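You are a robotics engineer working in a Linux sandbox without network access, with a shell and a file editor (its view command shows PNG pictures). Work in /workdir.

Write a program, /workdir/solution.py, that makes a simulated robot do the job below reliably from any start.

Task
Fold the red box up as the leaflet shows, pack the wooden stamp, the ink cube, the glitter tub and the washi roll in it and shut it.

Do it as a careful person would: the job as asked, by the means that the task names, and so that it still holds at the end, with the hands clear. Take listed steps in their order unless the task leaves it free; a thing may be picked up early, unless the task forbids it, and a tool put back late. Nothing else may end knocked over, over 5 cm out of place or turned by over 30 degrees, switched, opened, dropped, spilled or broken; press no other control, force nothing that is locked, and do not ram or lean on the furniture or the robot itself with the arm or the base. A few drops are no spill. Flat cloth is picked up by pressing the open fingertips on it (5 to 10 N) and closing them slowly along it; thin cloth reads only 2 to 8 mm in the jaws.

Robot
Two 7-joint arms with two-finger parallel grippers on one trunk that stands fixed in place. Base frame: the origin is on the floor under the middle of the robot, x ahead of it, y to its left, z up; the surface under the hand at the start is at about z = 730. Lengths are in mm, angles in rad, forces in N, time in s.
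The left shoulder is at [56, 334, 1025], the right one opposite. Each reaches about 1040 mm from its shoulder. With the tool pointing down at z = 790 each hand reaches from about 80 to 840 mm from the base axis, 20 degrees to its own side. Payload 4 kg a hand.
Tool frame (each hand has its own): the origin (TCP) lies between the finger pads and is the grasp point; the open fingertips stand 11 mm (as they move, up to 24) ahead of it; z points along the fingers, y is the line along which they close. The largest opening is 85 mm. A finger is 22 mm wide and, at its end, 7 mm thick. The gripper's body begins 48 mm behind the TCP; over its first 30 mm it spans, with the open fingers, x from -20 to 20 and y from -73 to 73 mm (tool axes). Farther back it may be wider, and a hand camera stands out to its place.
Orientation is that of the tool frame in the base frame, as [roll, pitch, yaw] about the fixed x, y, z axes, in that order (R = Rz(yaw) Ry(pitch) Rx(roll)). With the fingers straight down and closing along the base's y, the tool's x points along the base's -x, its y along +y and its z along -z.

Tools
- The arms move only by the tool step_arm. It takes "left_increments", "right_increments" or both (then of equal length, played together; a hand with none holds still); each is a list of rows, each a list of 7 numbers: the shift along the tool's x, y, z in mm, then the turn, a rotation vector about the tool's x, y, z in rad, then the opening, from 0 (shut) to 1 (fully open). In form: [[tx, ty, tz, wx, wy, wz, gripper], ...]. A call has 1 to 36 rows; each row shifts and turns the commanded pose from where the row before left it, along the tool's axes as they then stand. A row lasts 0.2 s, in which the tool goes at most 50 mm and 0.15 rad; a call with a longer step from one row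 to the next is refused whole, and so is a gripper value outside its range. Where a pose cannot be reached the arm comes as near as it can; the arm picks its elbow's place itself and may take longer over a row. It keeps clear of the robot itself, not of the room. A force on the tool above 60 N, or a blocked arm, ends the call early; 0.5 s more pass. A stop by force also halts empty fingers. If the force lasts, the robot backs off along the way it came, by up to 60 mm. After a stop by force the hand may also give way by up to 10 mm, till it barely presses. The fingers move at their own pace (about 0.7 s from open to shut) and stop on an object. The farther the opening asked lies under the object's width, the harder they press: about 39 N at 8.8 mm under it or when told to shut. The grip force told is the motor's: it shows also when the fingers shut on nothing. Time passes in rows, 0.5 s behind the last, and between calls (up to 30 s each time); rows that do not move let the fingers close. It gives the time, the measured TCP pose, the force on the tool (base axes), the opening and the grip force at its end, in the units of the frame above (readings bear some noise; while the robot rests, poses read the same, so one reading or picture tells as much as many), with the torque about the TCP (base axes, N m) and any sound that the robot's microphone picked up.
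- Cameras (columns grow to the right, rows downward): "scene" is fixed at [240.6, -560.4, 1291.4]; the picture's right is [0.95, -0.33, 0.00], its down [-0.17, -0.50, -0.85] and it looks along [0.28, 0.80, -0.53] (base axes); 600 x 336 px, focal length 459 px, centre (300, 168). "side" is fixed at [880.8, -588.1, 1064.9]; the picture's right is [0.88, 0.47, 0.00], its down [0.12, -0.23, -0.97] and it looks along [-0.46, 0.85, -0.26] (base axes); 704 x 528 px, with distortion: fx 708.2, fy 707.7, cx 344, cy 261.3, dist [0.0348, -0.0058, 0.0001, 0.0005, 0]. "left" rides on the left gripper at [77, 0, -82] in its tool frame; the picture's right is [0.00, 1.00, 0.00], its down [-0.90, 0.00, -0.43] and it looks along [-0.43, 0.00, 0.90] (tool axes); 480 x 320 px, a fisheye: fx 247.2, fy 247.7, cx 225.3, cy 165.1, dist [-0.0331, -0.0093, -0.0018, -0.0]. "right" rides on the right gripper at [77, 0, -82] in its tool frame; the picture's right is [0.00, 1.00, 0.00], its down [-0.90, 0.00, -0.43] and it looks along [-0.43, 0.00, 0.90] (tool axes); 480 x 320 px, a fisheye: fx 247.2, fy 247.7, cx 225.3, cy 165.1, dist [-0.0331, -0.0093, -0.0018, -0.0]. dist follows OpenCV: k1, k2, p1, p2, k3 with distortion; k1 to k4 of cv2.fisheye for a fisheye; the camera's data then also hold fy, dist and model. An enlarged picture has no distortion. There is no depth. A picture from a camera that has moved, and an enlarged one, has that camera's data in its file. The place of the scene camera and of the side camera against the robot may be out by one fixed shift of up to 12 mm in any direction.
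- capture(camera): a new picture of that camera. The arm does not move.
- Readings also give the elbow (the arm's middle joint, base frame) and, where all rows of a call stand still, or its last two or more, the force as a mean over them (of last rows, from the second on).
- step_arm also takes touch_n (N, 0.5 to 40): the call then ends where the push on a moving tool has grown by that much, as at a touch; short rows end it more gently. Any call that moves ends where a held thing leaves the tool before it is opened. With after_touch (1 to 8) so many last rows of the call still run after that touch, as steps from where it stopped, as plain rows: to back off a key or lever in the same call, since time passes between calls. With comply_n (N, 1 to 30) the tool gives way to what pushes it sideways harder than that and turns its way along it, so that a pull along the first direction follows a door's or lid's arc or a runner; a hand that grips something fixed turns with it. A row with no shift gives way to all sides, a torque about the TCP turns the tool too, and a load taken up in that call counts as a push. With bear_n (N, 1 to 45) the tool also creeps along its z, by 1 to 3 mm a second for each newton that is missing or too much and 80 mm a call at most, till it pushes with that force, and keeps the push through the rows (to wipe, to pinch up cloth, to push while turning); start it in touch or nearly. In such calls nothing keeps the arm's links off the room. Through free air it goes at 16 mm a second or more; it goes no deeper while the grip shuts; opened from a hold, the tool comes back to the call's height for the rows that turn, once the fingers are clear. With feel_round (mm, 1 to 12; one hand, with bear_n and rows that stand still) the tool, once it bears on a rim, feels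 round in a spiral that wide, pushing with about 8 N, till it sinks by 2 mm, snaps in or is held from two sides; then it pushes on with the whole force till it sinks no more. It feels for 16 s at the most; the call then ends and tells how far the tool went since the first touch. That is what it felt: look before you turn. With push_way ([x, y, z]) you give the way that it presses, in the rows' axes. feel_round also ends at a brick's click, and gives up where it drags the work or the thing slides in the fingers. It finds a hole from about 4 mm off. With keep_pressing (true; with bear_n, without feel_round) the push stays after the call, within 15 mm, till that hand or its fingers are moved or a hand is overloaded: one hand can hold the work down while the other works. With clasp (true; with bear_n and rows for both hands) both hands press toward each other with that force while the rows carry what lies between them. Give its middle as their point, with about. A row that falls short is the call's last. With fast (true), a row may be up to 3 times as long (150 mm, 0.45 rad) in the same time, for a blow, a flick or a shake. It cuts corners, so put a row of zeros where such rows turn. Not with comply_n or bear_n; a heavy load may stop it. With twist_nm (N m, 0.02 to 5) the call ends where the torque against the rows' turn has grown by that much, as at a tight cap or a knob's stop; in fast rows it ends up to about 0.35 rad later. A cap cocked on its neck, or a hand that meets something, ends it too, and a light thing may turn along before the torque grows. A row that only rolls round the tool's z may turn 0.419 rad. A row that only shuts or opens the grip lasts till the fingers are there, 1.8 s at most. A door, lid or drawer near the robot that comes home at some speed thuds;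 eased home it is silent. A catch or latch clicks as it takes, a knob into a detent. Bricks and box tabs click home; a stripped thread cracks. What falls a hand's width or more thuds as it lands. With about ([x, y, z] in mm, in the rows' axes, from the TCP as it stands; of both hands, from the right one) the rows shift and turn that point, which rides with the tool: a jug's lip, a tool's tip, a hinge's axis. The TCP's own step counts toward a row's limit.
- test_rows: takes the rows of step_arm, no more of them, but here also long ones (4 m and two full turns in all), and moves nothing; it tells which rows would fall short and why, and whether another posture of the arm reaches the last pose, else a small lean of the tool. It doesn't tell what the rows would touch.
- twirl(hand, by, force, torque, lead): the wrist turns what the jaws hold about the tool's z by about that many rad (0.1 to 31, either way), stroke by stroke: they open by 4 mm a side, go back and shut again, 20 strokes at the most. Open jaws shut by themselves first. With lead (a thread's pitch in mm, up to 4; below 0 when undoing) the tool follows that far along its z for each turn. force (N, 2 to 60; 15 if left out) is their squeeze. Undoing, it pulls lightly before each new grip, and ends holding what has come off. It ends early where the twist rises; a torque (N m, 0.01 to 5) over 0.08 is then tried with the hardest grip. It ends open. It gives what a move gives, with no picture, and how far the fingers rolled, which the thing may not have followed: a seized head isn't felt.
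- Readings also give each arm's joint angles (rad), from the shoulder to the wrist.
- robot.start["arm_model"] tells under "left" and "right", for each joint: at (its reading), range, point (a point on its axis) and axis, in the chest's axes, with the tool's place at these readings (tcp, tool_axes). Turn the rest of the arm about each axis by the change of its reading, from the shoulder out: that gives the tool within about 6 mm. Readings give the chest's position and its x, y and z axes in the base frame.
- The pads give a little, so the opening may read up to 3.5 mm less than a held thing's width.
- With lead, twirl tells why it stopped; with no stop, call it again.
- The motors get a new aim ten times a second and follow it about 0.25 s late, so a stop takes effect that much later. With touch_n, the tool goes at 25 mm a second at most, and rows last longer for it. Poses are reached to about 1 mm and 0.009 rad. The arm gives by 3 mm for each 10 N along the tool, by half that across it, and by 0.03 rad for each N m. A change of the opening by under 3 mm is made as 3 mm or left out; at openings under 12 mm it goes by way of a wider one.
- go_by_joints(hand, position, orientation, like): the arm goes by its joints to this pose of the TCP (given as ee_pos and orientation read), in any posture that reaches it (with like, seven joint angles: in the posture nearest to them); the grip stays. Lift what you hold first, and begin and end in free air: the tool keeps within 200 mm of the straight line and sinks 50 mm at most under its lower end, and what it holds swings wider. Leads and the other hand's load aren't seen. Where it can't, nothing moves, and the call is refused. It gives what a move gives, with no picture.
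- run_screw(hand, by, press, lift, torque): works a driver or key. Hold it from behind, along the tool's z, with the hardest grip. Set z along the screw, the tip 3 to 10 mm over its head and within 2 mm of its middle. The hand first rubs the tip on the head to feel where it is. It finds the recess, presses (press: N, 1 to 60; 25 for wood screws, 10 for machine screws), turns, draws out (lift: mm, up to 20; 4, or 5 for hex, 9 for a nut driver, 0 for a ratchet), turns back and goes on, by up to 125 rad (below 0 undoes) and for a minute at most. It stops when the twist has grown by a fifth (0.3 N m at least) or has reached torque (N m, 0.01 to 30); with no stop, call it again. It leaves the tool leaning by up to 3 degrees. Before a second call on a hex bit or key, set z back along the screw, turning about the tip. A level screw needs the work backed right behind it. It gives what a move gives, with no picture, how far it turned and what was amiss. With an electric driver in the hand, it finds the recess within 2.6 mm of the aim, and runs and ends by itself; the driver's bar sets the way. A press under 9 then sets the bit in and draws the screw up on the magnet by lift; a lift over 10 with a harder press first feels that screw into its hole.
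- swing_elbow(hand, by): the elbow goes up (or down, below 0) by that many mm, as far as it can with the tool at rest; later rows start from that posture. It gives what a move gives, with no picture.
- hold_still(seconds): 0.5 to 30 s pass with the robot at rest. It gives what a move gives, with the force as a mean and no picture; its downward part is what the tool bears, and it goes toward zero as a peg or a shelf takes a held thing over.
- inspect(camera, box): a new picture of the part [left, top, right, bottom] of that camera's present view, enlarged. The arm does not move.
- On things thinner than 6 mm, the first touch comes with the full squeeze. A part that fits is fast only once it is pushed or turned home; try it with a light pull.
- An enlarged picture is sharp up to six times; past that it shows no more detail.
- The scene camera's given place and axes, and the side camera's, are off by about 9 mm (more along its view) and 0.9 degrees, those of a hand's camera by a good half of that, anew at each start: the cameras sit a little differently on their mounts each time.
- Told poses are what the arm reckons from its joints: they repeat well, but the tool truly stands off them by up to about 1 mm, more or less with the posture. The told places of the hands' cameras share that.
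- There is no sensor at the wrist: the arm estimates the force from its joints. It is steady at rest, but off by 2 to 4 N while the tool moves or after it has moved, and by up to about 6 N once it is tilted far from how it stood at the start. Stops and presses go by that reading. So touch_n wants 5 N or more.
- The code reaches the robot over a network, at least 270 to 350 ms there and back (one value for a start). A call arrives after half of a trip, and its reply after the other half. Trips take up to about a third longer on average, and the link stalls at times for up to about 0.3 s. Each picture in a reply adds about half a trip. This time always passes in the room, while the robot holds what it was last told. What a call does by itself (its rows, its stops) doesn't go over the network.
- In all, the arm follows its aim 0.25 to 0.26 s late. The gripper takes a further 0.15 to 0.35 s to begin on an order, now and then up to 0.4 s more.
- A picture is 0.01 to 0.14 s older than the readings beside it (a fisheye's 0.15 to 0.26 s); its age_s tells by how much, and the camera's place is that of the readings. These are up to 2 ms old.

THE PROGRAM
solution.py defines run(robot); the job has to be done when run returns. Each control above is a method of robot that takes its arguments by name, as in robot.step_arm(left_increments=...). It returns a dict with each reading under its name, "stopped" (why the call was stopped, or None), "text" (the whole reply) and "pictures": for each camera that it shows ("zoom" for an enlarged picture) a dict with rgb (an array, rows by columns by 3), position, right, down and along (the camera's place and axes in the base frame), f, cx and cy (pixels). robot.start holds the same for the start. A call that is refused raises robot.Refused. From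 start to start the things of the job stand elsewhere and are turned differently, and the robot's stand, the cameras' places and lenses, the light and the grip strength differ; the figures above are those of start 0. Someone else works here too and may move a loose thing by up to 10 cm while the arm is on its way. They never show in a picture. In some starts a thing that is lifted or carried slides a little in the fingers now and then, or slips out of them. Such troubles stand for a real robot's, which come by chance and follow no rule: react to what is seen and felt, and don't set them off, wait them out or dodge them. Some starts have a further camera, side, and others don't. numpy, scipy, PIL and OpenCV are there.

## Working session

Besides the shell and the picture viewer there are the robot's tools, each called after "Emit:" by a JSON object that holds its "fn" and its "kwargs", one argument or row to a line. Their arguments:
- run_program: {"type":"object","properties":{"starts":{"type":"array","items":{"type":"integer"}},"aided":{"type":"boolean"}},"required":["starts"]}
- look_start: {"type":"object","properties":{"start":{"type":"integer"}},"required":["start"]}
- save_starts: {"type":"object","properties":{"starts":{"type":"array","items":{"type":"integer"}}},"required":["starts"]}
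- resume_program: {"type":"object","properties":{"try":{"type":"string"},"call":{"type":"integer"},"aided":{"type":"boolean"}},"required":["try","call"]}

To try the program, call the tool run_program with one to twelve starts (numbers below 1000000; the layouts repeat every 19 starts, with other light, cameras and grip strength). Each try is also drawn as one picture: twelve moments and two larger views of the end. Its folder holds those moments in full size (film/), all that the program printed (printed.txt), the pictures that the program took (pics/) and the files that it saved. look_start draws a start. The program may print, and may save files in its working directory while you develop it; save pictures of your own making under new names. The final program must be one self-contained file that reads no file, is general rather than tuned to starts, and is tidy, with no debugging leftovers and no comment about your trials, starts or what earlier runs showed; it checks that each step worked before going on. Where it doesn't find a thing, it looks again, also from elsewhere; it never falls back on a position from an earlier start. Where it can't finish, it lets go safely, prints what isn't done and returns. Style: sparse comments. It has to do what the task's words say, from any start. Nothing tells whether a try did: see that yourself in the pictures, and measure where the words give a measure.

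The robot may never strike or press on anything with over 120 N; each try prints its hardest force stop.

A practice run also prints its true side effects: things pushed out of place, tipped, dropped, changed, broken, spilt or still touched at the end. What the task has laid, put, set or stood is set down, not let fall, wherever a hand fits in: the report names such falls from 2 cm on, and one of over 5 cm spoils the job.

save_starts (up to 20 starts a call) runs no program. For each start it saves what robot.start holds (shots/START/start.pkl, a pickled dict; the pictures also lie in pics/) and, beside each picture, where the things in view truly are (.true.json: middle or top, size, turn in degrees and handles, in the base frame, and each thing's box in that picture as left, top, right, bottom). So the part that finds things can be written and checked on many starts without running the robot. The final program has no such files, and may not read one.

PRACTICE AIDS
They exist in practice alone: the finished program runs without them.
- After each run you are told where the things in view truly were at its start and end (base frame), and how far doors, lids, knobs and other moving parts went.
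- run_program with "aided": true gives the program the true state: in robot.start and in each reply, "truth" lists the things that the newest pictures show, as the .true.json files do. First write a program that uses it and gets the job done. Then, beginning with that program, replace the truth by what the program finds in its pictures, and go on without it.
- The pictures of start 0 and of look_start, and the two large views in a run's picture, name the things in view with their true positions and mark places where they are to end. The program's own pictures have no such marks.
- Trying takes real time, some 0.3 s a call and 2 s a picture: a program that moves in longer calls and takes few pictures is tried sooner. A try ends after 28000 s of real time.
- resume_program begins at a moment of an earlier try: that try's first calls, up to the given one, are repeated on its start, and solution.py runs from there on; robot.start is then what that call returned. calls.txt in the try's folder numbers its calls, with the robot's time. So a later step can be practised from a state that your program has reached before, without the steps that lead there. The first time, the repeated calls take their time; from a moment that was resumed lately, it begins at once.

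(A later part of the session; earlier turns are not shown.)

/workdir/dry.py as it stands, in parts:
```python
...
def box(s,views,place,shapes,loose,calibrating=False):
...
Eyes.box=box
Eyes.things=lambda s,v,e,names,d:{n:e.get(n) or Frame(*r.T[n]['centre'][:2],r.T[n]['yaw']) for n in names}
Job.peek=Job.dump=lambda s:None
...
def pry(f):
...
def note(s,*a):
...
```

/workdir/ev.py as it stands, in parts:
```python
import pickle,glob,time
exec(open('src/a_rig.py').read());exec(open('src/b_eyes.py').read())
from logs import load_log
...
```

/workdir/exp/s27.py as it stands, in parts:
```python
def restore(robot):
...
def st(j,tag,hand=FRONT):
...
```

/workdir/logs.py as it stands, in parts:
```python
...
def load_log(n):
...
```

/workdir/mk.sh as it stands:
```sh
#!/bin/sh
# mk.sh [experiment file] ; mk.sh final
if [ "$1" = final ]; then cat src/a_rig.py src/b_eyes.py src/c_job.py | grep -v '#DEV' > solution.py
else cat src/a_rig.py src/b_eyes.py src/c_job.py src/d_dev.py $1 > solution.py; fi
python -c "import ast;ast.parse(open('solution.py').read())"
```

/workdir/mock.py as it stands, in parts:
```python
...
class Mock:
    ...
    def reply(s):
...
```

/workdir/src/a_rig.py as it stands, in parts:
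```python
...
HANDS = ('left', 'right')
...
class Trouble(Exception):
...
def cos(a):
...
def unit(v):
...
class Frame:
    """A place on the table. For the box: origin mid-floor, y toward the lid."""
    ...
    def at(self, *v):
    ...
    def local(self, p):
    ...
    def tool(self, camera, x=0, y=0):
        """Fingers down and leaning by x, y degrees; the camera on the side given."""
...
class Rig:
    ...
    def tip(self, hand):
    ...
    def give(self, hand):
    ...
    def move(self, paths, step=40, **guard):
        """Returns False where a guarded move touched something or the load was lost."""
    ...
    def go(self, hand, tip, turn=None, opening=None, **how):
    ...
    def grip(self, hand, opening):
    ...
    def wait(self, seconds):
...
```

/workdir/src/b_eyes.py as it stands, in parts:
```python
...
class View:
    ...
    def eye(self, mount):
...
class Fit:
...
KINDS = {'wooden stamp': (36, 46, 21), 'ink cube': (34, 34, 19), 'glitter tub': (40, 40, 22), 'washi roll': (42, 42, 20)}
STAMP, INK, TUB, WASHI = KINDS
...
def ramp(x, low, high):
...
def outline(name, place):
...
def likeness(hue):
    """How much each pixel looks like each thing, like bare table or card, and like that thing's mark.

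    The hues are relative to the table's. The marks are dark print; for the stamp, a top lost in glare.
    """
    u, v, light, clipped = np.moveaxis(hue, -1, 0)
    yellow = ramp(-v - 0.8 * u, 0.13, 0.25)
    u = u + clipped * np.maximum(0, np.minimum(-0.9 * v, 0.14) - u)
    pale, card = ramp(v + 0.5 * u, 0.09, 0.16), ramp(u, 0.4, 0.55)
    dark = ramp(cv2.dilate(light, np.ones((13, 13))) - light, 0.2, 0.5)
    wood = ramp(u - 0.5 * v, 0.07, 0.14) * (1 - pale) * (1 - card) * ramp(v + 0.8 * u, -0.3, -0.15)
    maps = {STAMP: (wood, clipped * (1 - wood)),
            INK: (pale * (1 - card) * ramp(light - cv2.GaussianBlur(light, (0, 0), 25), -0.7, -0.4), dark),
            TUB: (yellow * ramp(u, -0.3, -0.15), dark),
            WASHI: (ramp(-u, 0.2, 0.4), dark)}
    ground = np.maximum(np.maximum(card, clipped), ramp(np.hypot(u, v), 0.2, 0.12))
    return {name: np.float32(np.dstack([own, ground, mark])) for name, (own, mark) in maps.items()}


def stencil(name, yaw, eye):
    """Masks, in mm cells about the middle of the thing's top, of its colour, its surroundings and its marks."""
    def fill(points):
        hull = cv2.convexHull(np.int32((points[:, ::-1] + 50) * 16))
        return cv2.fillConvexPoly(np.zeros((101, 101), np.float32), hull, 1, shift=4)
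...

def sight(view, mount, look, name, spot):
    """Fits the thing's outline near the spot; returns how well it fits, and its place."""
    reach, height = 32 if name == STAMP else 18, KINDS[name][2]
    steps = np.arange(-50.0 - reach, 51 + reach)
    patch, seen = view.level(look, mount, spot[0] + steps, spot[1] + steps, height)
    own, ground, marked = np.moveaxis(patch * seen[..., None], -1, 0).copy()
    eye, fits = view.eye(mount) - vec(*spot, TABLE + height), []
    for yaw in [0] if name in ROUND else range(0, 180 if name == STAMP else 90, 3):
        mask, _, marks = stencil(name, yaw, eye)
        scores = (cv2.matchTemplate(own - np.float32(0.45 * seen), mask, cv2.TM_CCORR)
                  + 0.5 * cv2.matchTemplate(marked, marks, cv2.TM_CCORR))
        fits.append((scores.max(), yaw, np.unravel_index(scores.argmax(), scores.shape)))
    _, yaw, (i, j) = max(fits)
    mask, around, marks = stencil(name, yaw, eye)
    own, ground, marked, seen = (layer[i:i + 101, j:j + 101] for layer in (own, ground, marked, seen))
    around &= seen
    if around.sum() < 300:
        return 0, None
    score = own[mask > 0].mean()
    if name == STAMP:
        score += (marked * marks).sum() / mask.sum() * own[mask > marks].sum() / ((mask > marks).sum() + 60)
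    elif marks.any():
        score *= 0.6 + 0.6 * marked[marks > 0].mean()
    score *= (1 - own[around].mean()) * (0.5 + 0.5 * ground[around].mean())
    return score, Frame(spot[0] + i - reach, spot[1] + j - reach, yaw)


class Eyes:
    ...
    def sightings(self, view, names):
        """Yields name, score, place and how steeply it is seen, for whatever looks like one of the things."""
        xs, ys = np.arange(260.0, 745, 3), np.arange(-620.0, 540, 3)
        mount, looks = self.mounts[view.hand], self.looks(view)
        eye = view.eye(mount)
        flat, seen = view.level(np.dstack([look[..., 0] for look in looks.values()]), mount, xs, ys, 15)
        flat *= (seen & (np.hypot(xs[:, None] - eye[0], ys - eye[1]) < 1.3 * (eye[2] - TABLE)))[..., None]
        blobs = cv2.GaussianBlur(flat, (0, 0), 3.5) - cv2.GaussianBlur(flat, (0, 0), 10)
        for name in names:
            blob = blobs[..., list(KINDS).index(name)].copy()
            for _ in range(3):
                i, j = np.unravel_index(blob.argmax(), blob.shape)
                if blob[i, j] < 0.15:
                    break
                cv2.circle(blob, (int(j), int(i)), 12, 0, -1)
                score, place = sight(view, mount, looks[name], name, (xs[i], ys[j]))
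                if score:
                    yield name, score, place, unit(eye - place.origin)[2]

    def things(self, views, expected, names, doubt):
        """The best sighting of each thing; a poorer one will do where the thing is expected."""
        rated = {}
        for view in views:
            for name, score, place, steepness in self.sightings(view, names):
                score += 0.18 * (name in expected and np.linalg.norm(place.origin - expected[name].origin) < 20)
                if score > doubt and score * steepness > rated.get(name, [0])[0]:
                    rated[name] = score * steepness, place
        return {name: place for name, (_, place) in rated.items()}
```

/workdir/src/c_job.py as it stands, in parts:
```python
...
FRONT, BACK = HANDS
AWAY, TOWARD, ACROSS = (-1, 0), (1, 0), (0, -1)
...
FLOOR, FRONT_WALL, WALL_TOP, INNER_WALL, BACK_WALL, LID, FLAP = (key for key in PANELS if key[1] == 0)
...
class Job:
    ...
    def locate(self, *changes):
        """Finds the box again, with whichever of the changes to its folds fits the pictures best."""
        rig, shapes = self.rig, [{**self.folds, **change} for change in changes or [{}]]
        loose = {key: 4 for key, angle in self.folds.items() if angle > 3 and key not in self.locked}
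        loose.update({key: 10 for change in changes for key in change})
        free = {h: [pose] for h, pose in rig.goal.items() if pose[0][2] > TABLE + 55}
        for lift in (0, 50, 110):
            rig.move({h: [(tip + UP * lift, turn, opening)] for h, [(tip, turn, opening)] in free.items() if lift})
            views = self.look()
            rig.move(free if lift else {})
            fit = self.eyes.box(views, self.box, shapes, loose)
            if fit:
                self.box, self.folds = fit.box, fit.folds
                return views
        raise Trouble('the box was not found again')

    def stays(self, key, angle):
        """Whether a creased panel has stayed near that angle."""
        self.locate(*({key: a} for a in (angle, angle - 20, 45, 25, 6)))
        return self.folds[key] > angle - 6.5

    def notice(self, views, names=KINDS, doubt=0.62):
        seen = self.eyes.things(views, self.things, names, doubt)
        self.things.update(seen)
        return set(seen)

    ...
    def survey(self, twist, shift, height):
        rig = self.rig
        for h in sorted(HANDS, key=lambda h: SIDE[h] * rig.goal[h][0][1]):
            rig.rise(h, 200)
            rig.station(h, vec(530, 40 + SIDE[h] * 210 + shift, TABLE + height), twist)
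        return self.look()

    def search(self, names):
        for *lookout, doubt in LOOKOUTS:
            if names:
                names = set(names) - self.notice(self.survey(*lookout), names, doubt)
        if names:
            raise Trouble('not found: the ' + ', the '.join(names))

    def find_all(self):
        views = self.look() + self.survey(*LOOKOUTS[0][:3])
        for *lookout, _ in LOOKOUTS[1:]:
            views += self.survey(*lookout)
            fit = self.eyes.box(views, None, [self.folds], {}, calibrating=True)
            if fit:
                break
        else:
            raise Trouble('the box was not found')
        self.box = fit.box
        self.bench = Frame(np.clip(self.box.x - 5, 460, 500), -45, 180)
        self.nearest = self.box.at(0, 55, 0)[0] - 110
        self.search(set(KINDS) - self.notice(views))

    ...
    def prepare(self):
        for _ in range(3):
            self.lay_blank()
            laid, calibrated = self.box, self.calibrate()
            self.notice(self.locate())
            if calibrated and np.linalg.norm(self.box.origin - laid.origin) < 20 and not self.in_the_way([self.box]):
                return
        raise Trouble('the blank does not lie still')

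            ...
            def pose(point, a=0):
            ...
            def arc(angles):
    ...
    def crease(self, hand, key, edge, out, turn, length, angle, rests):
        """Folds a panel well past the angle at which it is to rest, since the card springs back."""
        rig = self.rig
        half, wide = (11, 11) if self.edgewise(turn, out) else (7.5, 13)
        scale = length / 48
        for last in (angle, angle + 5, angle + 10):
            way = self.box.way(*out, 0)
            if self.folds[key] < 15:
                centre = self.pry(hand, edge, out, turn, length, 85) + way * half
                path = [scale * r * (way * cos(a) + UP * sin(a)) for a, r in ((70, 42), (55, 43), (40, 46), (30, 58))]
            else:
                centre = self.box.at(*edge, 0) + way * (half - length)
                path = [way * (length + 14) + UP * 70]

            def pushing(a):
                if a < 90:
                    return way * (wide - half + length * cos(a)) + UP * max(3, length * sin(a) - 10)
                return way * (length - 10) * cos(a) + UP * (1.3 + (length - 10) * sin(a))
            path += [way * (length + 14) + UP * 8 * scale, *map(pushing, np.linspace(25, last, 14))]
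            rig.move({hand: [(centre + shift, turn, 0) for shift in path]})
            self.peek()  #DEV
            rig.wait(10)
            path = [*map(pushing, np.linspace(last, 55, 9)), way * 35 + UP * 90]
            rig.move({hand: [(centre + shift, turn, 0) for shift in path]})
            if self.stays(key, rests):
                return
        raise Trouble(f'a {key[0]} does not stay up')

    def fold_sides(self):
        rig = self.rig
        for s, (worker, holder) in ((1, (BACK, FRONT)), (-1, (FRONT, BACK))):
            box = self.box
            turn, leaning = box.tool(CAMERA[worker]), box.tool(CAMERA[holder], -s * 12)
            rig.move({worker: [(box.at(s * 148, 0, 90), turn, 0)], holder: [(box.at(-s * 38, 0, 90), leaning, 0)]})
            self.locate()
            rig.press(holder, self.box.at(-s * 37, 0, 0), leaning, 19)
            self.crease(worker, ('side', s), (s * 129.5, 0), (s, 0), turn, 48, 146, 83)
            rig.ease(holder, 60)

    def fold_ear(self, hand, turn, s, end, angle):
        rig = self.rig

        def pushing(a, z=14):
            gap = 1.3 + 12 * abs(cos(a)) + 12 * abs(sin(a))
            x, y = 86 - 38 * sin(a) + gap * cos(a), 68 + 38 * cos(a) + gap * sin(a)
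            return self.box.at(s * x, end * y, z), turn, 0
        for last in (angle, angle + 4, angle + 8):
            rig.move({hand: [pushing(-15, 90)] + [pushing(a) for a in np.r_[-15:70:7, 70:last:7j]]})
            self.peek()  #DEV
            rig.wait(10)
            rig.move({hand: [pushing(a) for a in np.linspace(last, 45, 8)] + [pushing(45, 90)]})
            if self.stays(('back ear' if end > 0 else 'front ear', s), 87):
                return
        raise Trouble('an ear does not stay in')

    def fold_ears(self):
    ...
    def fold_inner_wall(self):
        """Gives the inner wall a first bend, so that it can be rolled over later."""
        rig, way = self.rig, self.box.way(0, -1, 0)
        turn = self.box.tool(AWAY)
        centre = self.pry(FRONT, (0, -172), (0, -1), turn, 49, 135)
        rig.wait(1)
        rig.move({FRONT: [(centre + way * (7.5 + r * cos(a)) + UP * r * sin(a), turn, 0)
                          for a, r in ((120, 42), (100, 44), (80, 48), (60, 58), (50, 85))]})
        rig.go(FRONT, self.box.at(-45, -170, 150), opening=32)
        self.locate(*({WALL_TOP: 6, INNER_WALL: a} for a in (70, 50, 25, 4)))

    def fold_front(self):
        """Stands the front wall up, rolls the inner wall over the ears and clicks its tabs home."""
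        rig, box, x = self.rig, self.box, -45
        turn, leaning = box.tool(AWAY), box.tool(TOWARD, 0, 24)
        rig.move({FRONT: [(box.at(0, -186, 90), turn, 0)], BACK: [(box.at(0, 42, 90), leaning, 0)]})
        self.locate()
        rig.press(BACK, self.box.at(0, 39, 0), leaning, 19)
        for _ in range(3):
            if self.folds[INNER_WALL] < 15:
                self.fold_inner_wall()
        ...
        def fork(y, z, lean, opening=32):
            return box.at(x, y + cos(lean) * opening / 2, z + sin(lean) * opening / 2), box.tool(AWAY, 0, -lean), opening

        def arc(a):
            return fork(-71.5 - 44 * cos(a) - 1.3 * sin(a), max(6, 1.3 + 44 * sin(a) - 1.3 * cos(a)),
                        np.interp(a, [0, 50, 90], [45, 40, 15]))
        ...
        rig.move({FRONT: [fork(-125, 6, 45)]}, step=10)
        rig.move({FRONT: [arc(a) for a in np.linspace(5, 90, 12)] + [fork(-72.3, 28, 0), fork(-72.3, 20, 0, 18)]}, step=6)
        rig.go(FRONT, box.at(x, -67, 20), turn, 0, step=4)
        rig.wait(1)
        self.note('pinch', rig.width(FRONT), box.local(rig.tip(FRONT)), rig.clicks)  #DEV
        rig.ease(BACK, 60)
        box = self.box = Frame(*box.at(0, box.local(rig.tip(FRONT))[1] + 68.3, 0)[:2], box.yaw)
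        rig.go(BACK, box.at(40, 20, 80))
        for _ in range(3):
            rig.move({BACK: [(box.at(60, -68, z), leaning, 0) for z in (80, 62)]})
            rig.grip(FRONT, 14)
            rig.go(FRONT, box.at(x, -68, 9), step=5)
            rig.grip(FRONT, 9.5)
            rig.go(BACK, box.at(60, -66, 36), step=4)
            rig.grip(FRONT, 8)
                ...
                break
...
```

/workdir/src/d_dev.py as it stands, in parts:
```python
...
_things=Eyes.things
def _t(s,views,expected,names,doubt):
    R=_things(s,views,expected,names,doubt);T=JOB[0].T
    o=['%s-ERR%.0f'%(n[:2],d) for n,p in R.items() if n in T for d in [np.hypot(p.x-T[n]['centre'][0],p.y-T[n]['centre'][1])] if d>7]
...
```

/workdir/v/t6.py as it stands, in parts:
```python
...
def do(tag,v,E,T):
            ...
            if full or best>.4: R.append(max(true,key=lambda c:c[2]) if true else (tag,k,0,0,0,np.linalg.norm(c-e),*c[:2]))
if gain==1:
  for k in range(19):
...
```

View /workdir/v/m.png

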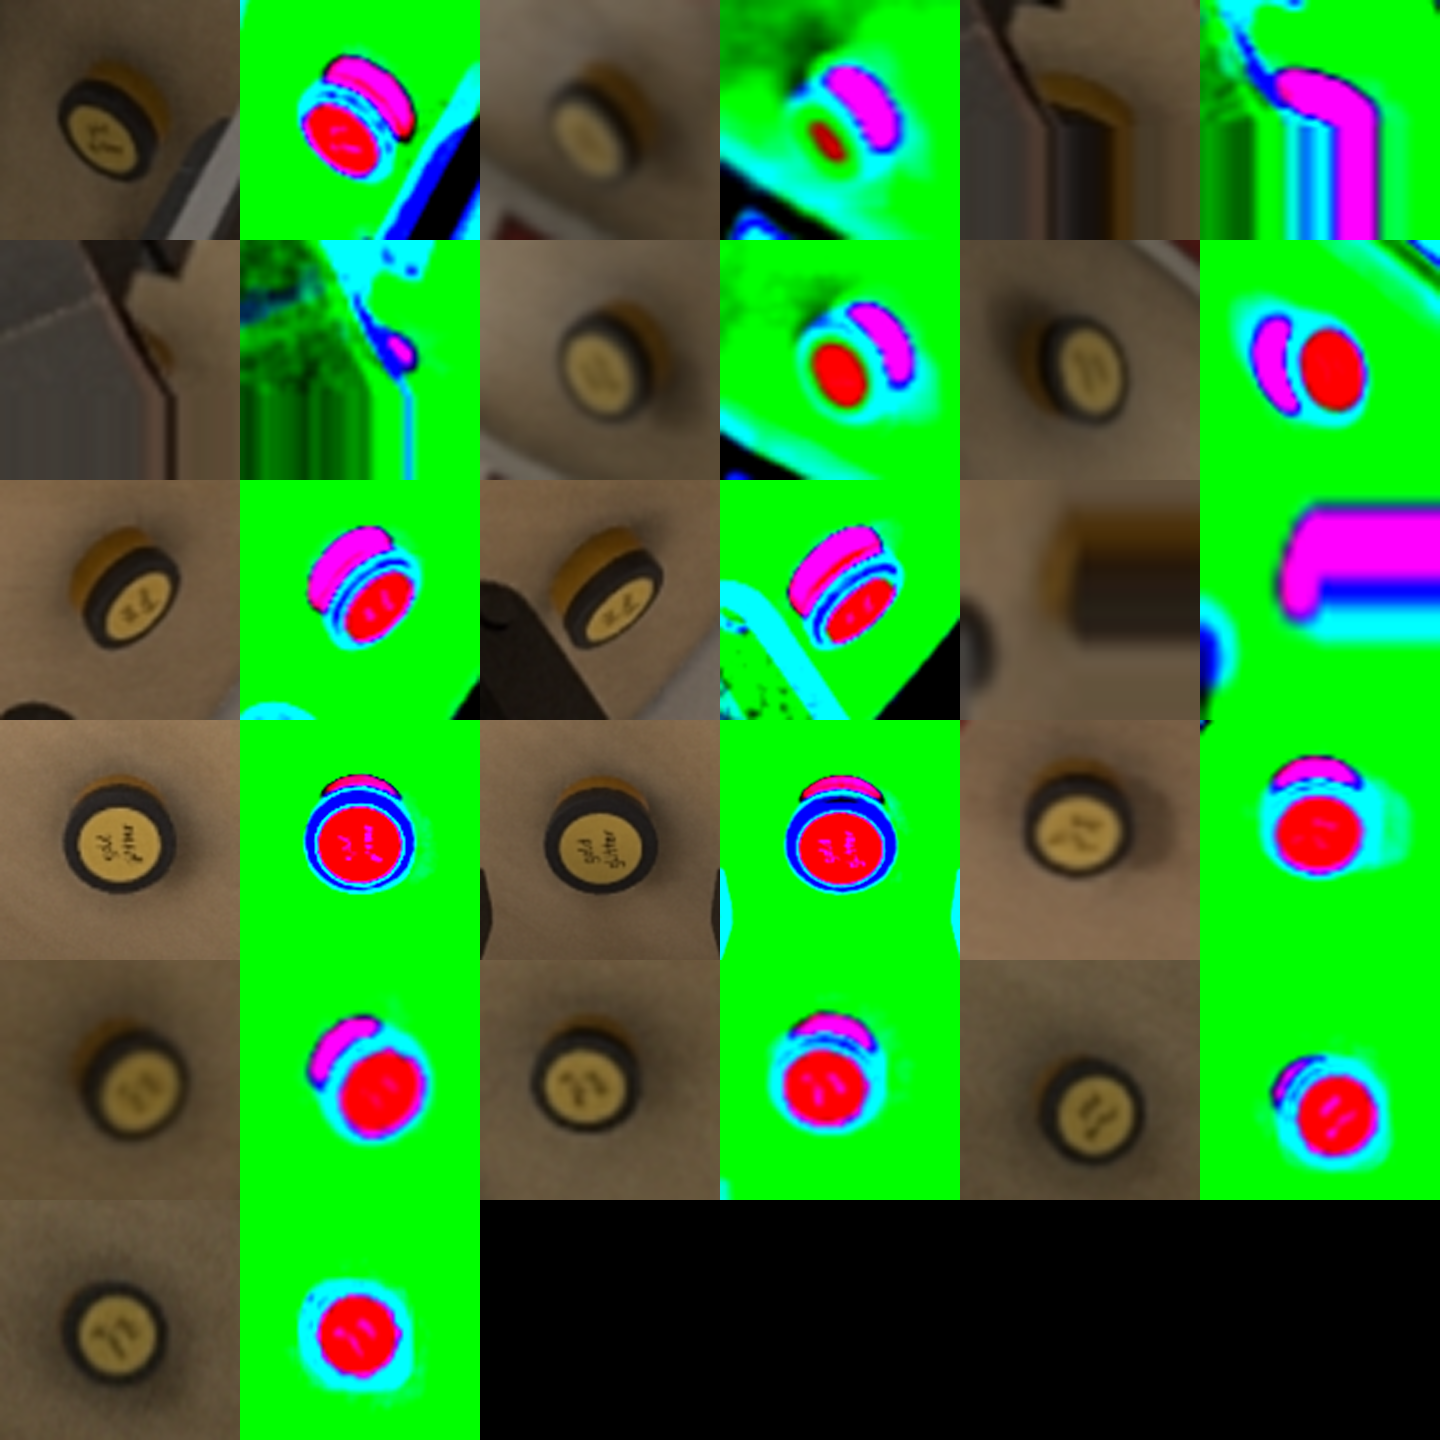

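```bash
cd /workdir && export PYTHONPATH=.:$PYTHONPATH; python - <<'E'
p='src/b_eyes.py';s=open(p).read()
def rep(a,b):
    global s
    assert s.count(a)==1,a
    s=s.replace(a,b)
a=s.index("    def fill(points):");b=s.index("def sight(")
s=s[:a]+'''    def solid(scale, depth=0):
        top = outline(name, Frame(0, 0, yaw))[:, :2] * scale
        points = np.r_[top, top + (eye[:2] - top) * depth / (eye[2] + depth)]
        hull = cv2.convexHull(np.int32((points[:, ::-1] + 50) * 16))
        return cv2.fillConvexPoly(np.zeros((101, 101), np.float32), hull, 1, shift=4)
    whole = solid(1, 12 if name == INK else KINDS[name][2])
    around = (cv2.blur(whole, (21, 21)) > 1e-4) & (cv2.blur(whole, (7, 7)) < 1e-4)
    if name == TUB:
        lid = solid(1, 9) - solid(0.7)
        return whole - lid, around, lid
    if name == WASHI:
        return whole - solid(0.65), around, 0 * whole
    return whole, around, solid(0.35 if name == INK else 1)


'''+s[b:]
rep("TUB: (yellow * ramp(u, -0.3, -0.15), dark),","TUB: (yellow * ramp(u, -0.3, -0.15), dark * (1 - yellow)),")
rep("reach, height = 32 if name == STAMP else 18, KINDS[name][2]","reach, height = 18 if name == INK else 32, KINDS[name][2]")
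rep("np.arange(260.0, 745, 3)","np.arange(270.0, 800, 3)")
rep("""                if score:
                    yield name, score, place, unit(eye - place.origin)[2]
""","""                if score:
                    # Near the robot the table may have ended, and a wooden floor looks like the stamp.
                    yield name, score * ramp(place.x, 200, 370), place, unit(eye - place.origin)[2]
""")
a=s.index("    def things(self")
s=s[:a]+'''    def things(self, views, expected, names, doubt, within):
        """The best sighting of each thing; a poorer one will do where the thing is expected."""
        rated = {}
        for view in views:
            for name, score, place, steepness in self.sightings(view, names):
                off = np.linalg.norm(place.origin - expected[name].origin) if name in expected else within
                score += 0.18 * (off < 20)
                if off <= within and score > doubt and score * steepness > rated.get(name, [0])[0]:
                    rated[name] = score * steepness, place
        return {name: place for name, (_, place) in rated.items()}


'''
open(p,'w').write(s)
p='src/c_job.py';s=open(p).read()
rep("""    def notice(self, views, names=KINDS, doubt=0.62):
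        seen = self.eyes.things(views, self.things, names, doubt)""","""    def notice(self, views, names=KINDS, doubt=0.62, within=130):
        seen = self.eyes.things(views, self.things, names, doubt, within)""")
rep("self.notice(self.survey(*lookout), names, doubt)","self.notice(self.survey(*lookout), names, doubt, np.inf)")
open(p,'w').write(s)
p='src/d_dev.py';s=open(p).read()
rep("def _t(s,views,expected,names,doubt):\n    R=_things(s,views,expected,names,doubt)","def _t(s,views,expected,names,doubt,within):\n    R=_things(s,views,expected,names,doubt,within)")
open(p,'w').write(s)
p='dry.py';s=open(p).read()
rep("lambda s,v,e,names,d:","lambda s,v,e,names,d,w:")
open(p,'w').write(s)
E
cat > v/t16.py <<'E'
import sys
exec(open('ev.py').read())
R=[]
src=open('v/t6.py').read();exec(src[src.index('def do('):src.index('if gain==1')])
for n in sys.argv[2:]:
    L=load_log(n);E=Eyes(None);E.mounts=L[-1]['mounts']
    for i,e in enumerate(L):
        if e['step'] in('find_all','pack') or e['step']=='prepare' and i%2==0: do(f'{n}:{i}',view(e),E,e['truth'])
pickle.dump(R,open(f'v/R{sys.argv[1]}.pkl','wb'))
E
python v/t15.py 'glitter tub' 050_start27:10 050_start27:13 050_start27:2 050_start27:4 050_start29:97 050_start29:104 050_start20:2 050_start23:2 050_start31:2 050_start32:2 050_start35:2
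(python v/t6.py 1 && python v/t7.py 1.0) & (python v/t16.py b 050_start20 050_start23 050_start26 050_start27 050_start29 050_start31 050_start32 050_start35 && python v/t7.py b > v/b.txt); wait; cat v/b.txt
```

```text
050_start27:10 [700.0, 11.0, 741.0] [40.0, 40.0, 22.0] [ -52. -254.  208.] [(0.42, 4), (0.43, 3)]
050_start27:13 [700.0, 11.0, 741.0] [40.0, 40.0, 22.0] [-392.  286.  352.] [(0.42, 5)]
050_start27:2 [700.0, 11.0, 741.0] [40.0, 40.0, 22.0] [-243.  213.  342.] [(0.61, 6), (0.65, 7)]
050_start27:4 [700.0, 11.0, 741.0] [40.0, 40.0, 22.0] [-94. 253. 342.] [(0.83, 4)]
050_start29:97 [647.0, 335.0, 741.0] [40.0, 40.0, 22.0] [-135. -229.  190.] [(0.94, 4)]
050_start29:104 [647.0, 335.0, 741.0] [40.0, 40.0, 22.0] [-64. -57. 188.] [(0.97, 2)]
050_start20:2 [648.0, 305.0, 741.0] [40.0, 40.0, 22.0] [-191.  -82.  342.] [(0.92, 7)]
050_start23:2 [549.0, 436.0, 741.0] [40.0, 40.0, 22.0] [ -91. -213.  342.] [(0.91, 6)]
050_start31:2 [626.0, 253.0, 741.0] [40.0, 40.0, 22.0] [-169.  -30.  342.] [(0.95, 4)]
050_start32:2 [490.0, 349.0, 741.0] [40.0, 40.0, 22.0] [ -32. -125.  342.] [(0.91, 12)]
050_start35:2 [454.0, 322.0, 741.0] [40.0, 40.0, 22.0] [  4. -99. 342.] [(0.95, 6)]
wooden stamp 196 true pct [0.   0.3  0.39 0.54 0.75 0.9 ]
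  d 0 64 err [2.12 3.61 6.4 ] yaw [ 1.  3. 20.]
  d 260 37 err [2.24 4.05 9.22] yaw [ 4.  10.4 18. ]
  d 380 33 err [ 2.    4.47 10.82] yaw [ 5.  19.4 86. ]
  low [('s8l', 0.0, 527), ('046_start9:29', 0.0, 489), ('046_start9:33', 0.0, 489), ('046_start9:35', 0.0, 489), ('046_start18:15', 0.0, 474), ('046_start18:17', 0.0, 474), ('044_start11:15', 0.22, 352), ('046_start18:27', 0.27, 387)]
  false [('s9l', 0.55, 363, 780, 215), ('s9l', 0.55, 363, 780, 215), ('044_start11:68', 0.49, 155, 565, 56), ('044_start11:68', 0.48, 152, 556, 57), ('044_start11:68', 0.47, 150, 555, 56), ('s18l', 0.45, 596, 828, 312)]
ink cube 177 true pct [0.52 0.64 0.7  0.85 0.96 1.11]
  d 0 69 err [1.41 3.03 4.24] yaw [1. 3. 6.]
  d 260 38 err [2.   3.05 3.61] yaw [ 2.  6. 14.]
  d 380 43 err [3.16 5.31 7.81] yaw [ 2.  9. 11.]
  low [('s6l', 0.42, 636), ('046_start17:30', 0.43, 362), ('s13r', 0.46, 463), ('046_start15:2', 0.5, 310), ('046_start17:28', 0.55, 284), ('s14l', 0.55, 637), ('046_start18:13', 0.58, 301), ('046_start6:8', 0.59, 315)]
  false [('s2l', 0.66, 22, 672, -9), ('046_start15:1', 0.39, 437, 688, -274), ('s8l', 0.37, 182, 587, 22), ('044_start0:78', 0.36, 72, 546, 23), ('046_start6:82', 0.35, 478, 734, 299), ('046_start15:6', 0.35, 769, 412, -577)]
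glitter tub 114 true pct [0.53 0.67 0.74 0.86 0.91 0.97]
  d 0 34 err [1.21 2.65 5.  ] yaw [0. 0. 0.]
  d 260 15 err [2.   2.79 3.16] yaw [0. 0. 0.]
  d 380 38 err [2.   3.3  4.47] yaw [0. 0. 0.]
  low [('046_start9:30', 0.4, 410), ('046_start18:9', 0.44, 217), ('046_start18:0', 0.51, 442), ('046_start18:8', 0.57, 257), ('s3r', 0.62, 623), ('s0r', 0.66, 645), ('s1r', 0.68, 571), ('046_start18:12', 0.69, 166)]
  false [('s8l', 0.29, 33, 677, 35), ('046_start18:76', 0.16, 211, 592, -337), ('046_start17:1', 0.13, 149, 534, 204), ('s3l', 0.13, 241, 652, 36)]
washi roll 170 true pct [0.48 0.52 0.57 0.71 0.78 0.85]
  d 0 69 err [1.41 3.   5.39] yaw [0. 0. 0.]
  d 260 32 err [1.71 3.16 5.39] yaw [0. 0. 0.]
  d 380 38 err [1.   3.16 4.47] yaw [0. 0. 0.]
  low [('s3l', 0.46, 554), ('046_start14:82', 0.46, 259), ('046_start17:38', 0.47, 371), ('044_start11:69', 0.48, 147), ('046_start18:15', 0.48, 506), ('046_start14:30', 0.49, 325), ('046_start15:2', 0.49, 253), ('s12l', 0.5, 549)]
  false [('044_start0:65', 0.28, 20, 394, -472)]
wooden stamp 208 true pct [0.42 0.5  0.59 0.72 0.82 0.93]
  d 0 85 err [2.   3.61 7.21] yaw [ 0.  3. 21.]
  d 260 23 err [1.41 4.3  6.4 ] yaw [ 3.  9. 11.]
  d 380 95 err [ 4.    8.54 14.56] yaw [ 3.  8. 75.]
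  low [('050_start35:1', 0.15, 528), ('050_start35:3', 0.17, 415), ('050_start29:2', 0.4, 446), ('050_start23:20', 0.4, 418), ('050_start29:95', 0.42, 482), ('050_start29:93', 0.45, 483), ('050_start31:0', 0.46, 537), ('050_start20:149', 0.48, 244)]
  false [('050_start23:87', 0.52, 152, 574, 54), ('050_start23:86', 0.52, 149, 574, 50), ('050_start23:86', 0.51, 139, 548, 52), ('050_start23:86', 0.51, 140, 551, 51), ('050_start23:87', 0.5, 149, 567, 54), ('050_start23:87', 0.47, 148, 564, 54)]
ink cube 196 true pct [0.63 0.79 0.83 0.92 0.99 1.13]
  d 0 69 err [ 1.41  2.24 11.4 ] yaw [1. 2. 3.]
  d 260 27 err [2.   3.5  4.12] yaw [2. 4. 7.]
  d 380 99 err [3.   5.83 8.06] yaw [ 2.  4. 13.]
  low [('050_start20:84', 0.45, 309), ('050_start20:82', 0.45, 309), ('050_start32:16', 0.5, 416), ('050_start31:94', 0.53, 203), ('050_start27:4', 0.64, 370), ('050_start26:2', 0.67, 488), ('050_start20:4', 0.69, 568), ('050_start20:2', 0.69, 582)]
  false [('050_start27:26', 0.38, 626, 618, -433), ('050_start32:80', 0.37, 273, 403, -55), ('050_start32:77', 0.36, 279, 401, -68), ('050_start31:115', 0.35, 80, 511, 20), ('050_start29:106', 0.35, 110, 447, 10), ('050_start20:161', 0.34, 105, 526, 6)]
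glitter tub 134 true pct [0.59 0.66 0.69 0.87 0.92 0.98]
  d 0 36 err [1.41 3.   4.12] yaw [0. 0. 0.]
  d 260 20 err [2.62 3.21 4.12] yaw [0. 0. 0.]
  d 380 76 err [2.   5.   6.08] yaw [0. 0. 0.]
  low [('050_start31:16', 0.4, 474), ('050_start31:18', 0.41, 473), ('050_start23:94', 0.51, 249), ('050_start20:78', 0.63, 409), ('050_start32:1', 0.64, 654), ('050_start23:106', 0.66, 536), ('050_start27:0', 0.66, 585), ('050_start27:2', 0.66, 480)]
  false [('050_start35:4', 0.2, 547, 656, -187), ('050_start31:104', 0.16, 332, 506, -57), ('050_start31:102', 0.15, 332, 505, -57), ('050_start32:4', 0.13, 534, 632, -166)]
washi roll 169 true pct [0.52 0.61 0.63 0.72 0.8  0.85]
  d 0 54 err [1.21 3.   5.  ] yaw [0. 0. 0.]
  d 260 26 err [1.41 3.56 5.39] yaw [0. 0. 0.]
  d 380 88 err [2.24 5.39 7.07] yaw [0. 0. 0.]
  low [('050_start23:6', 0.4, 269), ('050_start20:145', 0.51, 253), ('050_start20:158', 0.51, 492), ('050_start20:162', 0.52, 492), ('050_start20:165', 0.53, 492), ('050_start23:4', 0.57, 354), ('050_start23:103', 0.6, 506), ('050_start23:99', 0.6, 506)]
  false []
```

```bash
cd /workdir && python - <<'E'
p='src/c_job.py';s=open(p).read()
def rep(a,b):
    global s
    assert s.count(a)==1,a
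    s=s.replace(a,b)
rep("holder: [(box.at(-s * 38, 0, 90), leaning, 0)]","holder: [(box.at(-s * 41, 0, 90), leaning, 0)]")
rep("self.box.at(-s * 37, 0, 0), leaning, 19","self.box.at(-s * 41, 0, 0), leaning, 19")
rep("(s, 0), turn, 48, 146, 83)","(s, 0), turn, 48, 160, 90)")
rep("""        for last in (angle, angle + 5, angle + 10):""","""        for last in (angle, angle + 4, angle + 8):""")
rep("""                return
        raise Trouble(f'a {key[0]} does not stay up')""","""                return
        if self.folds[key] < rests - 25:
            raise Trouble(f'a {key[0]} does not stay up')""")
rep("""        rig = self.rig

        def pushing(a, z=14):""","""        rig, key = self.rig, ('back ear' if end > 0 else 'front ear', s)

        def pushing(a, z=14):""")
rep("""            if self.stays(('back ear' if end > 0 else 'front ear', s), 87):
                return
        raise Trouble('an ear does not stay in')""","""            if self.stays(key, 87):
                return
        if self.folds[key] < 62:
            raise Trouble('an ear does not stay in')""")
rep("""        turn = self.box.tool(AWAY)
        centre = self.pry(FRONT, (0, -172), (0, -1), turn, 49, 135)""","""        turn = self.box.tool(ACROSS)
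        centre = self.pry(FRONT, (0, -172), (0, -1), turn, 49, 135)""")
rep("centre + way * (7.5 + r * cos(a))","centre + way * (11 + r * cos(a))")
rep("rig.go(FRONT, self.box.at(-45, -170, 150), opening=32)","rig.go(FRONT, self.box.at(-45, -170, 150), self.box.tool(AWAY), 32)")
rep("""        self.locate(*({WALL_TOP: 6, INNER_WALL: a} for a in (70, 50, 25, 4)))
""","""        self.locate(*({WALL_TOP: 6, INNER_WALL: a} for a in (70, 50, 25, 4)))
        return self.folds[WALL_TOP] + self.folds[INNER_WALL] > 50
""")
rep("""        for _ in range(3):
            if self.folds[INNER_WALL] < 15:
                self.fold_inner_wall()
        if self.folds[INNER_WALL] < 35:
            raise""","""        if not any(self.fold_inner_wall() for _ in range(3)):
            raise""")
open(p,'w').write(s)
E
./mk.sh; python dry.py "[0,9]" 0 fold_sides,fold_front; awk '$2>232 && $2<250' runs/050_start27/calls.txt; python mkstate.py 050_start27 39 > exp/s27.py; cat exp/s27.py | head -6
```

```text
0 
  find_all: hand (242, 'llink3', 'rcam') arms 328 y -328..578 xmax 633 lim 0.36 q6 1.26 q4 1.32 err 0.0 t 20 P ink r, P woo r, P was r, dl,
  fold_sides: hand (4, 'lblock', 'rblock') arms 38 y -375..342 xmax 739 lim 0.23 q6 0.01 q4 0.64 err 0.0 t 251
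  fold_ears: hand (7, 'llink3', 'rlink3') arms 129 y -446..384 xmax 698 lim 0.34 q6 0.33 q4 1.02 err 0.0 t 342
  fold_front: hand (12, 'llink3', 'rlink3') arms 58 y -518..406 xmax 634 lim 0.37 q6 0.01 q4 1.30 err 0.0 t 423The box is folded, packed and shut.

9 
  find_all: hand (242, 'llink3', 'rcam') arms 327 y -414..480 xmax 633 lim 0.43 q6 1.25 q4 1.37 err 0.0 t 20 P woo r, P was l, dr, dr, dl, dl, dr,
  fold_sides: hand (4, 'lblock', 'rblock') arms 43 y -359..345 xmax 713 lim 0.16 q6 0.00 q4 0.78 err 0.0 t 312
  fold_ears: hand (7, 'llink3', 'rlink3') arms 133 y -443..383 xmax 674 lim 0.26 q6 0.25 q4 1.12 err 0.0 t 402
  fold_front: hand (12, 'llink3', 'rlink3') arms 58 y -516..404 xmax 611 lim 0.30 q6 0.01 q4 1.38 err 0.0 t 483The box is folded, packed and shut.

98 240.6 s go_by_joints
99 243.1 s go_by_joints
100 245.0 s step_arm
101 245.3 s capture
102 245.7 s capture
103 247.0 s capture
104 247.4 s capture
105 249.8 s step_arm
def restore(robot):
    j=Job(robot)
    j.box=Frame(472.90,-44.22,178.31);j.bench=Frame(460,-45,180);j.nearest=300
    j.folds={('floor', 0): 0.0, ('front wall', 0): 0.0, ('wall top', 0): 0.0, ('inner wall', 0): 0.0, ('tab', 1): 0.0, ('tab', -1): 0.0, ('back wall', 0): 0.0, ('lid', 0): 0.0, ('flap', 0): 0.0, ('side', 1): 0.0, ('side', -1): 0.0, ('front ear', 1): 0.0, ('front ear', -1): 0.0, ('back ear', 1): 0.0, ('back ear', -1): 0.0, ('wing', 1): 0.0, ('wing', -1): 0.0}
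    j.eyes.mounts={'left':vec([-7.254, 0.163, -6.501, 0.07, 0.493, -0.297]),'right':vec([2.274, 0.041, 3.229, 0.173, 0.358, -0.404])}
    j.things={'wooden stamp':Frame(659.0,95.0,66.0),'ink cube':Frame(653.0,192.0,75.0),'washi roll':Frame(578.0,353.0,0.0),'glitter tub':Frame(677.0,34.0,0.0)}
```

```bash
cd /workdir && sed -i 's/box.tool(CAMERA\[holder\], -s \* 12)/box.tool(CAMERA[holder], -s * 14)/' src/c_job.py && ./mk.sh && python dry.py "[0,9]" 0 fold_sides,fold_front | grep fold_sides; cp exp/s27.py exp/m2.py; cat >> exp/m2.py <<'E'
def run(robot):
    j=restore(robot);rig=j.rig
    for h in HANDS: rig.goal[h]=rig.pose(h,0)
    _move=rig.move
    def mv(paths,step=40,**g):
        r=_move(paths,step,**g)
        if j.step=='front' and step<7: st(j,'mv')
        return r
    rig.move=mv
    j.fold_sides();j.fold_ears();j.step='front';j.fold_front();st(j,'end');j.dump()
E
./mk.sh exp/m2.py
```

```text
  fold_sides: hand (9, 'lblock', 'rblock') arms 45 y -375..341 xmax 739 lim 0.23 q6 0.01 q4 0.64 err 0.0 t 251
  fold_sides: hand (9, 'lblock', 'rblock') arms 50 y -359..344 xmax 713 lim 0.16 q6 0.00 q4 0.78 err 0.0 t 312
```

Emit:
{"fn": "resume_program", "kwargs": {
  "try": "050_start27",
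  "call": 104,
  "aided": true
}}

```text
start 27: the program crashed; ended at 397 s after 61 calls; force stops 1, the hardest at 81 N; side effects: kitbox is still touched; kitbox right front ear is still touched; picture: runs/052_start27/film.png
truly, at the start (base frame, mm): red box middle [452.0, 47.0, 731.0], turned -146.0 degrees; wooden stamp middle [612.0, 58.0, 743.0], turned 60.0 degrees; red box inside top [453.0, 46.0, 733.0], turned -146.0 degrees; ink cube middle [654.0, 192.0, 739.0], turned 163.0 degrees; glitter tub middle [700.0, 11.0, 741.0], turned -144.0 degrees; washi roll middle [578.0, 351.0, 740.0], turned -107.0 degrees; red box lid middle [556.0, -107.0, 731.0], turned to -0.0 degrees (shut 90.0, open 0.0); red box back wall middle [506.0, -32.0, 731.0], turned to 0.0 degrees (shut 90.0, open 0.0); red box right lid wing middle [479.0, -163.0, 731.0], turned to 0.0 degrees (shut 90.0, open 0.0); red box lid flap middle [604.0, -178.0, 731.0], turned to -0.0 degrees (shut 90.0, open 0.0); red box left lid wing middle [637.0, -56.0, 731.0], turned to 0.0 degrees (shut 90.0, open 0.0); red box right back ear middle [418.0, -90.0, 731.0], turned to 0.0 degrees (shut 90.0, open 0.0); red box left back ear middle [593.0, 27.0, 731.0], turned to -0.0 degrees (shut 90.0, open 0.0); red box right side middle [365.0, -12.0, 731.0], turned to 0.0 degrees (shut 90.0, open 0.0); red box left side middle [540.0, 106.0, 731.0], turned to -0.0 degrees (shut 90.0, open 0.0); red box front wall middle [399.0, 127.0, 732.0], turned to -0.0 degrees (shut 90.0, open 0.0)
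truly, at the end (base frame, mm): red box middle [484.0, -48.0, 731.0], turned 178.0 degrees; wooden stamp middle [659.0, 93.0, 740.0], turned 65.0 degrees; red box inside top [484.0, -49.0, 733.0], turned 178.0 degrees; ink cube middle [654.0, 192.0, 739.0], turned 163.0 degrees; glitter tub middle [700.0, 11.0, 741.0], turned -144.0 degrees; washi roll middle [578.0, 351.0, 740.0], turned -107.0 degrees; red box right front ear middle [391.0, 51.0, 753.0], turned to -21.0 degrees (shut 90.0, open 0.0); red box back wall middle [481.0, -143.0, 731.0], turned to 0.0 degrees (shut 90.0, open 0.0); red box left back ear middle [539.0, -117.0, 758.0], turned to 90.9 degrees (shut 90.0, open 0.0); red box right back ear middle [422.0, -113.0, 761.0], turned to 91.5 degrees (shut 90.0, open 0.0); red box left side middle [568.0, -51.0, 756.0], turned to 84.2 degrees (shut 90.0, open 0.0); red box right side middle [398.0, -45.0, 755.0], turned to 77.4 degrees (shut 90.0, open 0.0); red box front wall middle [488.0, 48.0, 732.0], turned to 0.7 degrees (shut 90.0, open 0.0); red box wall top middle [489.0, 75.0, 732.0], turned to -0.0 degrees (shut 90.0, open 0.0); red box inner wall middle [490.0, 102.0, 732.0], turned to -0.0 degrees (shut 90.0, open 0.0); red box lid middle [478.0, -234.0, 731.0], turned to -0.0 degrees (shut 90.0, open 0.0)
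truly, parts that move: red box lid turns from 90 (shut) to 0 (open) degrees: -0 at the start, -0 to -0 on the way, -0 at the end; red box back wall turns from 90 (shut) to 0 (open) degrees: 0 at the start, 0 to 0 on the way, 0 at the end; red box right lid wing turns from 90 (shut) to 0 (open) degrees: 0 at the start, 0 to 0 on the way, 0 at the end; red box lid flap turns from 90 (shut) to 0 (open) degrees: -0 at the start, -0 to -0 on the way, 0 at the end; red box left lid wing turns from 90 (shut) to 0 (open) degrees: 0 at the start, 0 to 0 on the way, 0 at the end; red box right back ear turns from 90 (shut) to 0 (open) degrees: 0 at the start, -56 to 153.4 on the way, 91.5 at the end; red box left back ear turns from 90 (shut) to 0 (open) degrees: -0 at the start, -42.6 to 153.5 on the way, 90.9 at the end; red box right side turns from 90 (shut) to 0 (open) degrees: 0 at the start, 0 to 153.8 on the way, 77.4 at the end
<1 box(472,-43,178)> | pry -5.4 7.5 S+=91 FE+=-30 BE+=-30 <3 S+~92 box(482,-45,178)> <5 sup0.74/283> | pry -0.8 9.4 S-=89 BE-=-20 FE-=-20 <7 S-~90 sup0.63/173> <9 sup0.74/330> S+=86 BE+=92 <13 BE+~92> S-=84 BE-=91 <15 BE-~91> <19 sup0.57/120> !stopped in row 5 (left hand): the force on the tool passed its limit at 81 N (the readings Traceback (most recent call last):
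  File "<frozen runpy>", line 203, in _run_module_as_main
  File "<frozen runpy>", line 88, in _run_code
  File "solution.py", line 1461, in run
    j.fold_sides();j.fold_ears();j.step='front';j.fold_front();st(j,'end');j.dump()
                   ~~~~~~~~~~~^^
  File "solution.py", line 1141, in fold_ears
    self.fold_ear(worker, turn, s, end, angle)
    ~~~~~~~~~~~~~^^^^^^^^^^^^^^^^^^^^^^^^^^^^^
  File "solution.py", line 1120, in fold_ear
    rig.move({hand: [pushing(-15, 90)] + [pushing(a) for a in np.r_[-15:70:7, 70:last:7j]]})
    ~~~~~~~~^^^^^^^^^^^^^^^^^^^^^^^^^^^^^^^^^^^^^^^^^^^^^^^^^^^^^^^^^^^^^^^^^^^^^^^^^^^^^^^^
  File "solution.py", line 1457, in mv
    r=_move(paths,step,**g)
  File "solution.py", line 190, in move
    raise Trouble(why or 'a pose was out of reach')
<run_path>.Trouble: stopped in row 5 (left hand): the force on the tool passed its limit at 81 N (the readings are from after the stop); the commanded pose is now the measured one
```

```bash
cd /workdir && python - <<'E'
p='src/c_job.py';s=open(p).read()
def rep(a,b):
    global s
    assert s.count(a)==1,a
    s=s.replace(a,b)
rep("(s, 0), turn, 48, 160, 90)","(s, 0), turn, 48, 154, 86)")
rep("if angle > 3 and key not in self.locked}","if abs(angle) > 3 and key not in self.locked}")
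rep('''        """Whether a creased panel has stayed near that angle."""
        self.locate(*({key: a} for a in (angle, angle - 20, 45, 25, 6)))
''','''        """Whether a creased panel has stayed near that angle. Creasing a side splays its ears."""
        ears = {(ear, key[1]): -12 for ear in ('front ear', 'back ear') if key[0] == 'side'}
        self.locate(*({key: a, **ears} for a in (angle, angle - 20, 45, 25, 6)))
''')
rep("[pushing(-15, 90)] + [pushing(a) for a in np.r_[-15:70:7, 70:last:7j]]","[pushing(-49, 90)] + [pushing(a) for a in np.r_[-49:70:7, 70:last:7j]]")
rep("""        rig.move({FRONT: [arc(a) for a in np.linspace(5, 90, 12)] + [fork(-72.3, 28, 0), fork(-72.3, 20, 0, 18)]}, step=6)
        rig.go(FRONT, box.at(x, -67, 20), turn, 0, step=4)
        rig.wait(1)
""","""        rig.move({FRONT: [arc(a) for a in np.linspace(5, 90, 12)]}, step=6)
        self.bear_down([arc(90), fork(-72.3, 36, 7), fork(-72.3, 32, 3), fork(-72.3, 28, 0), fork(-72.3, 24, 0, 25),
                        fork(-72.3, 20, 0, 18), (box.at(x, -67, 20), turn, 0)])
        rig.wait(1)
""")
rep("""        box = self.box = Frame(*box.at(0, box.local(rig.tip(FRONT))[1] + 68.3, 0)[:2], box.yaw)
""","""        box = self.box = Frame(*box.at(0, box.local(rig.tip(FRONT))[1] + 68.3, 0)[:2], box.yaw)
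""")
rep("""            rig.grip(FRONT, 14)
            rig.go(FRONT, box.at(x, -68, 9), step=5)
""","""            self.bear_down([(box.at(x, -68, z), turn, opening) for z, opening in ((35, 20), (22, 14), (15, 14), (9, 14))])
""")
rep("""    def fold_front(self):
""","""    def bear_down(self, poses):
        \"\"\"Takes the front hand through the poses; where the inner wall jams on the ears, it begins again.\"\"\"
        rig, done, jams = self.rig, 1, 0
        while done < len(poses):
            rig.move({FRONT: [poses[done]]}, step=4)
            done += 1
            self.note('give', rig.give(FRONT)[2], rig.reply[FRONT + '_contact_force'][2])  #DEV
            if rig.reply[FRONT + '_contact_force'][2] > 35:
                rig.move({FRONT: [poses[0]]}, step=8)
                done, jams = 1, jams + 1
            if jams > 5:
                raise Trouble('the inner wall jams on the ears')

    def fold_front(self):
""")
open(p,'w').write(s)
E
./mk.sh; python dry.py "[0,9]" 0 fold_ears,fold_front | grep fold_; ./mk.sh exp/m2.py
```

```text
  fold_ears: hand (7, 'llink3', 'rlink3') arms 139 y -447..384 xmax 713 lim 0.31 q6 0.31 q4 1.02 err 0.0 t 346
  fold_front: hand (12, 'llink3', 'rlink3') arms 58 y -519..406 xmax 634 lim 0.37 q6 0.01 q4 1.30 err 0.0 t 433The box is folded, packed and shut.
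  fold_ears: hand (7, 'llink3', 'rlink3') arms 143 y -444..383 xmax 689 lim 0.25 q6 0.23 q4 1.12 err 0.0 t 406
  fold_front: hand (12, 'llink3', 'rlink3') arms 58 y -518..404 xmax 611 lim 0.30 q6 0.01 q4 1.38 err 0.0 t 494The box is folded, packed and shut.
```

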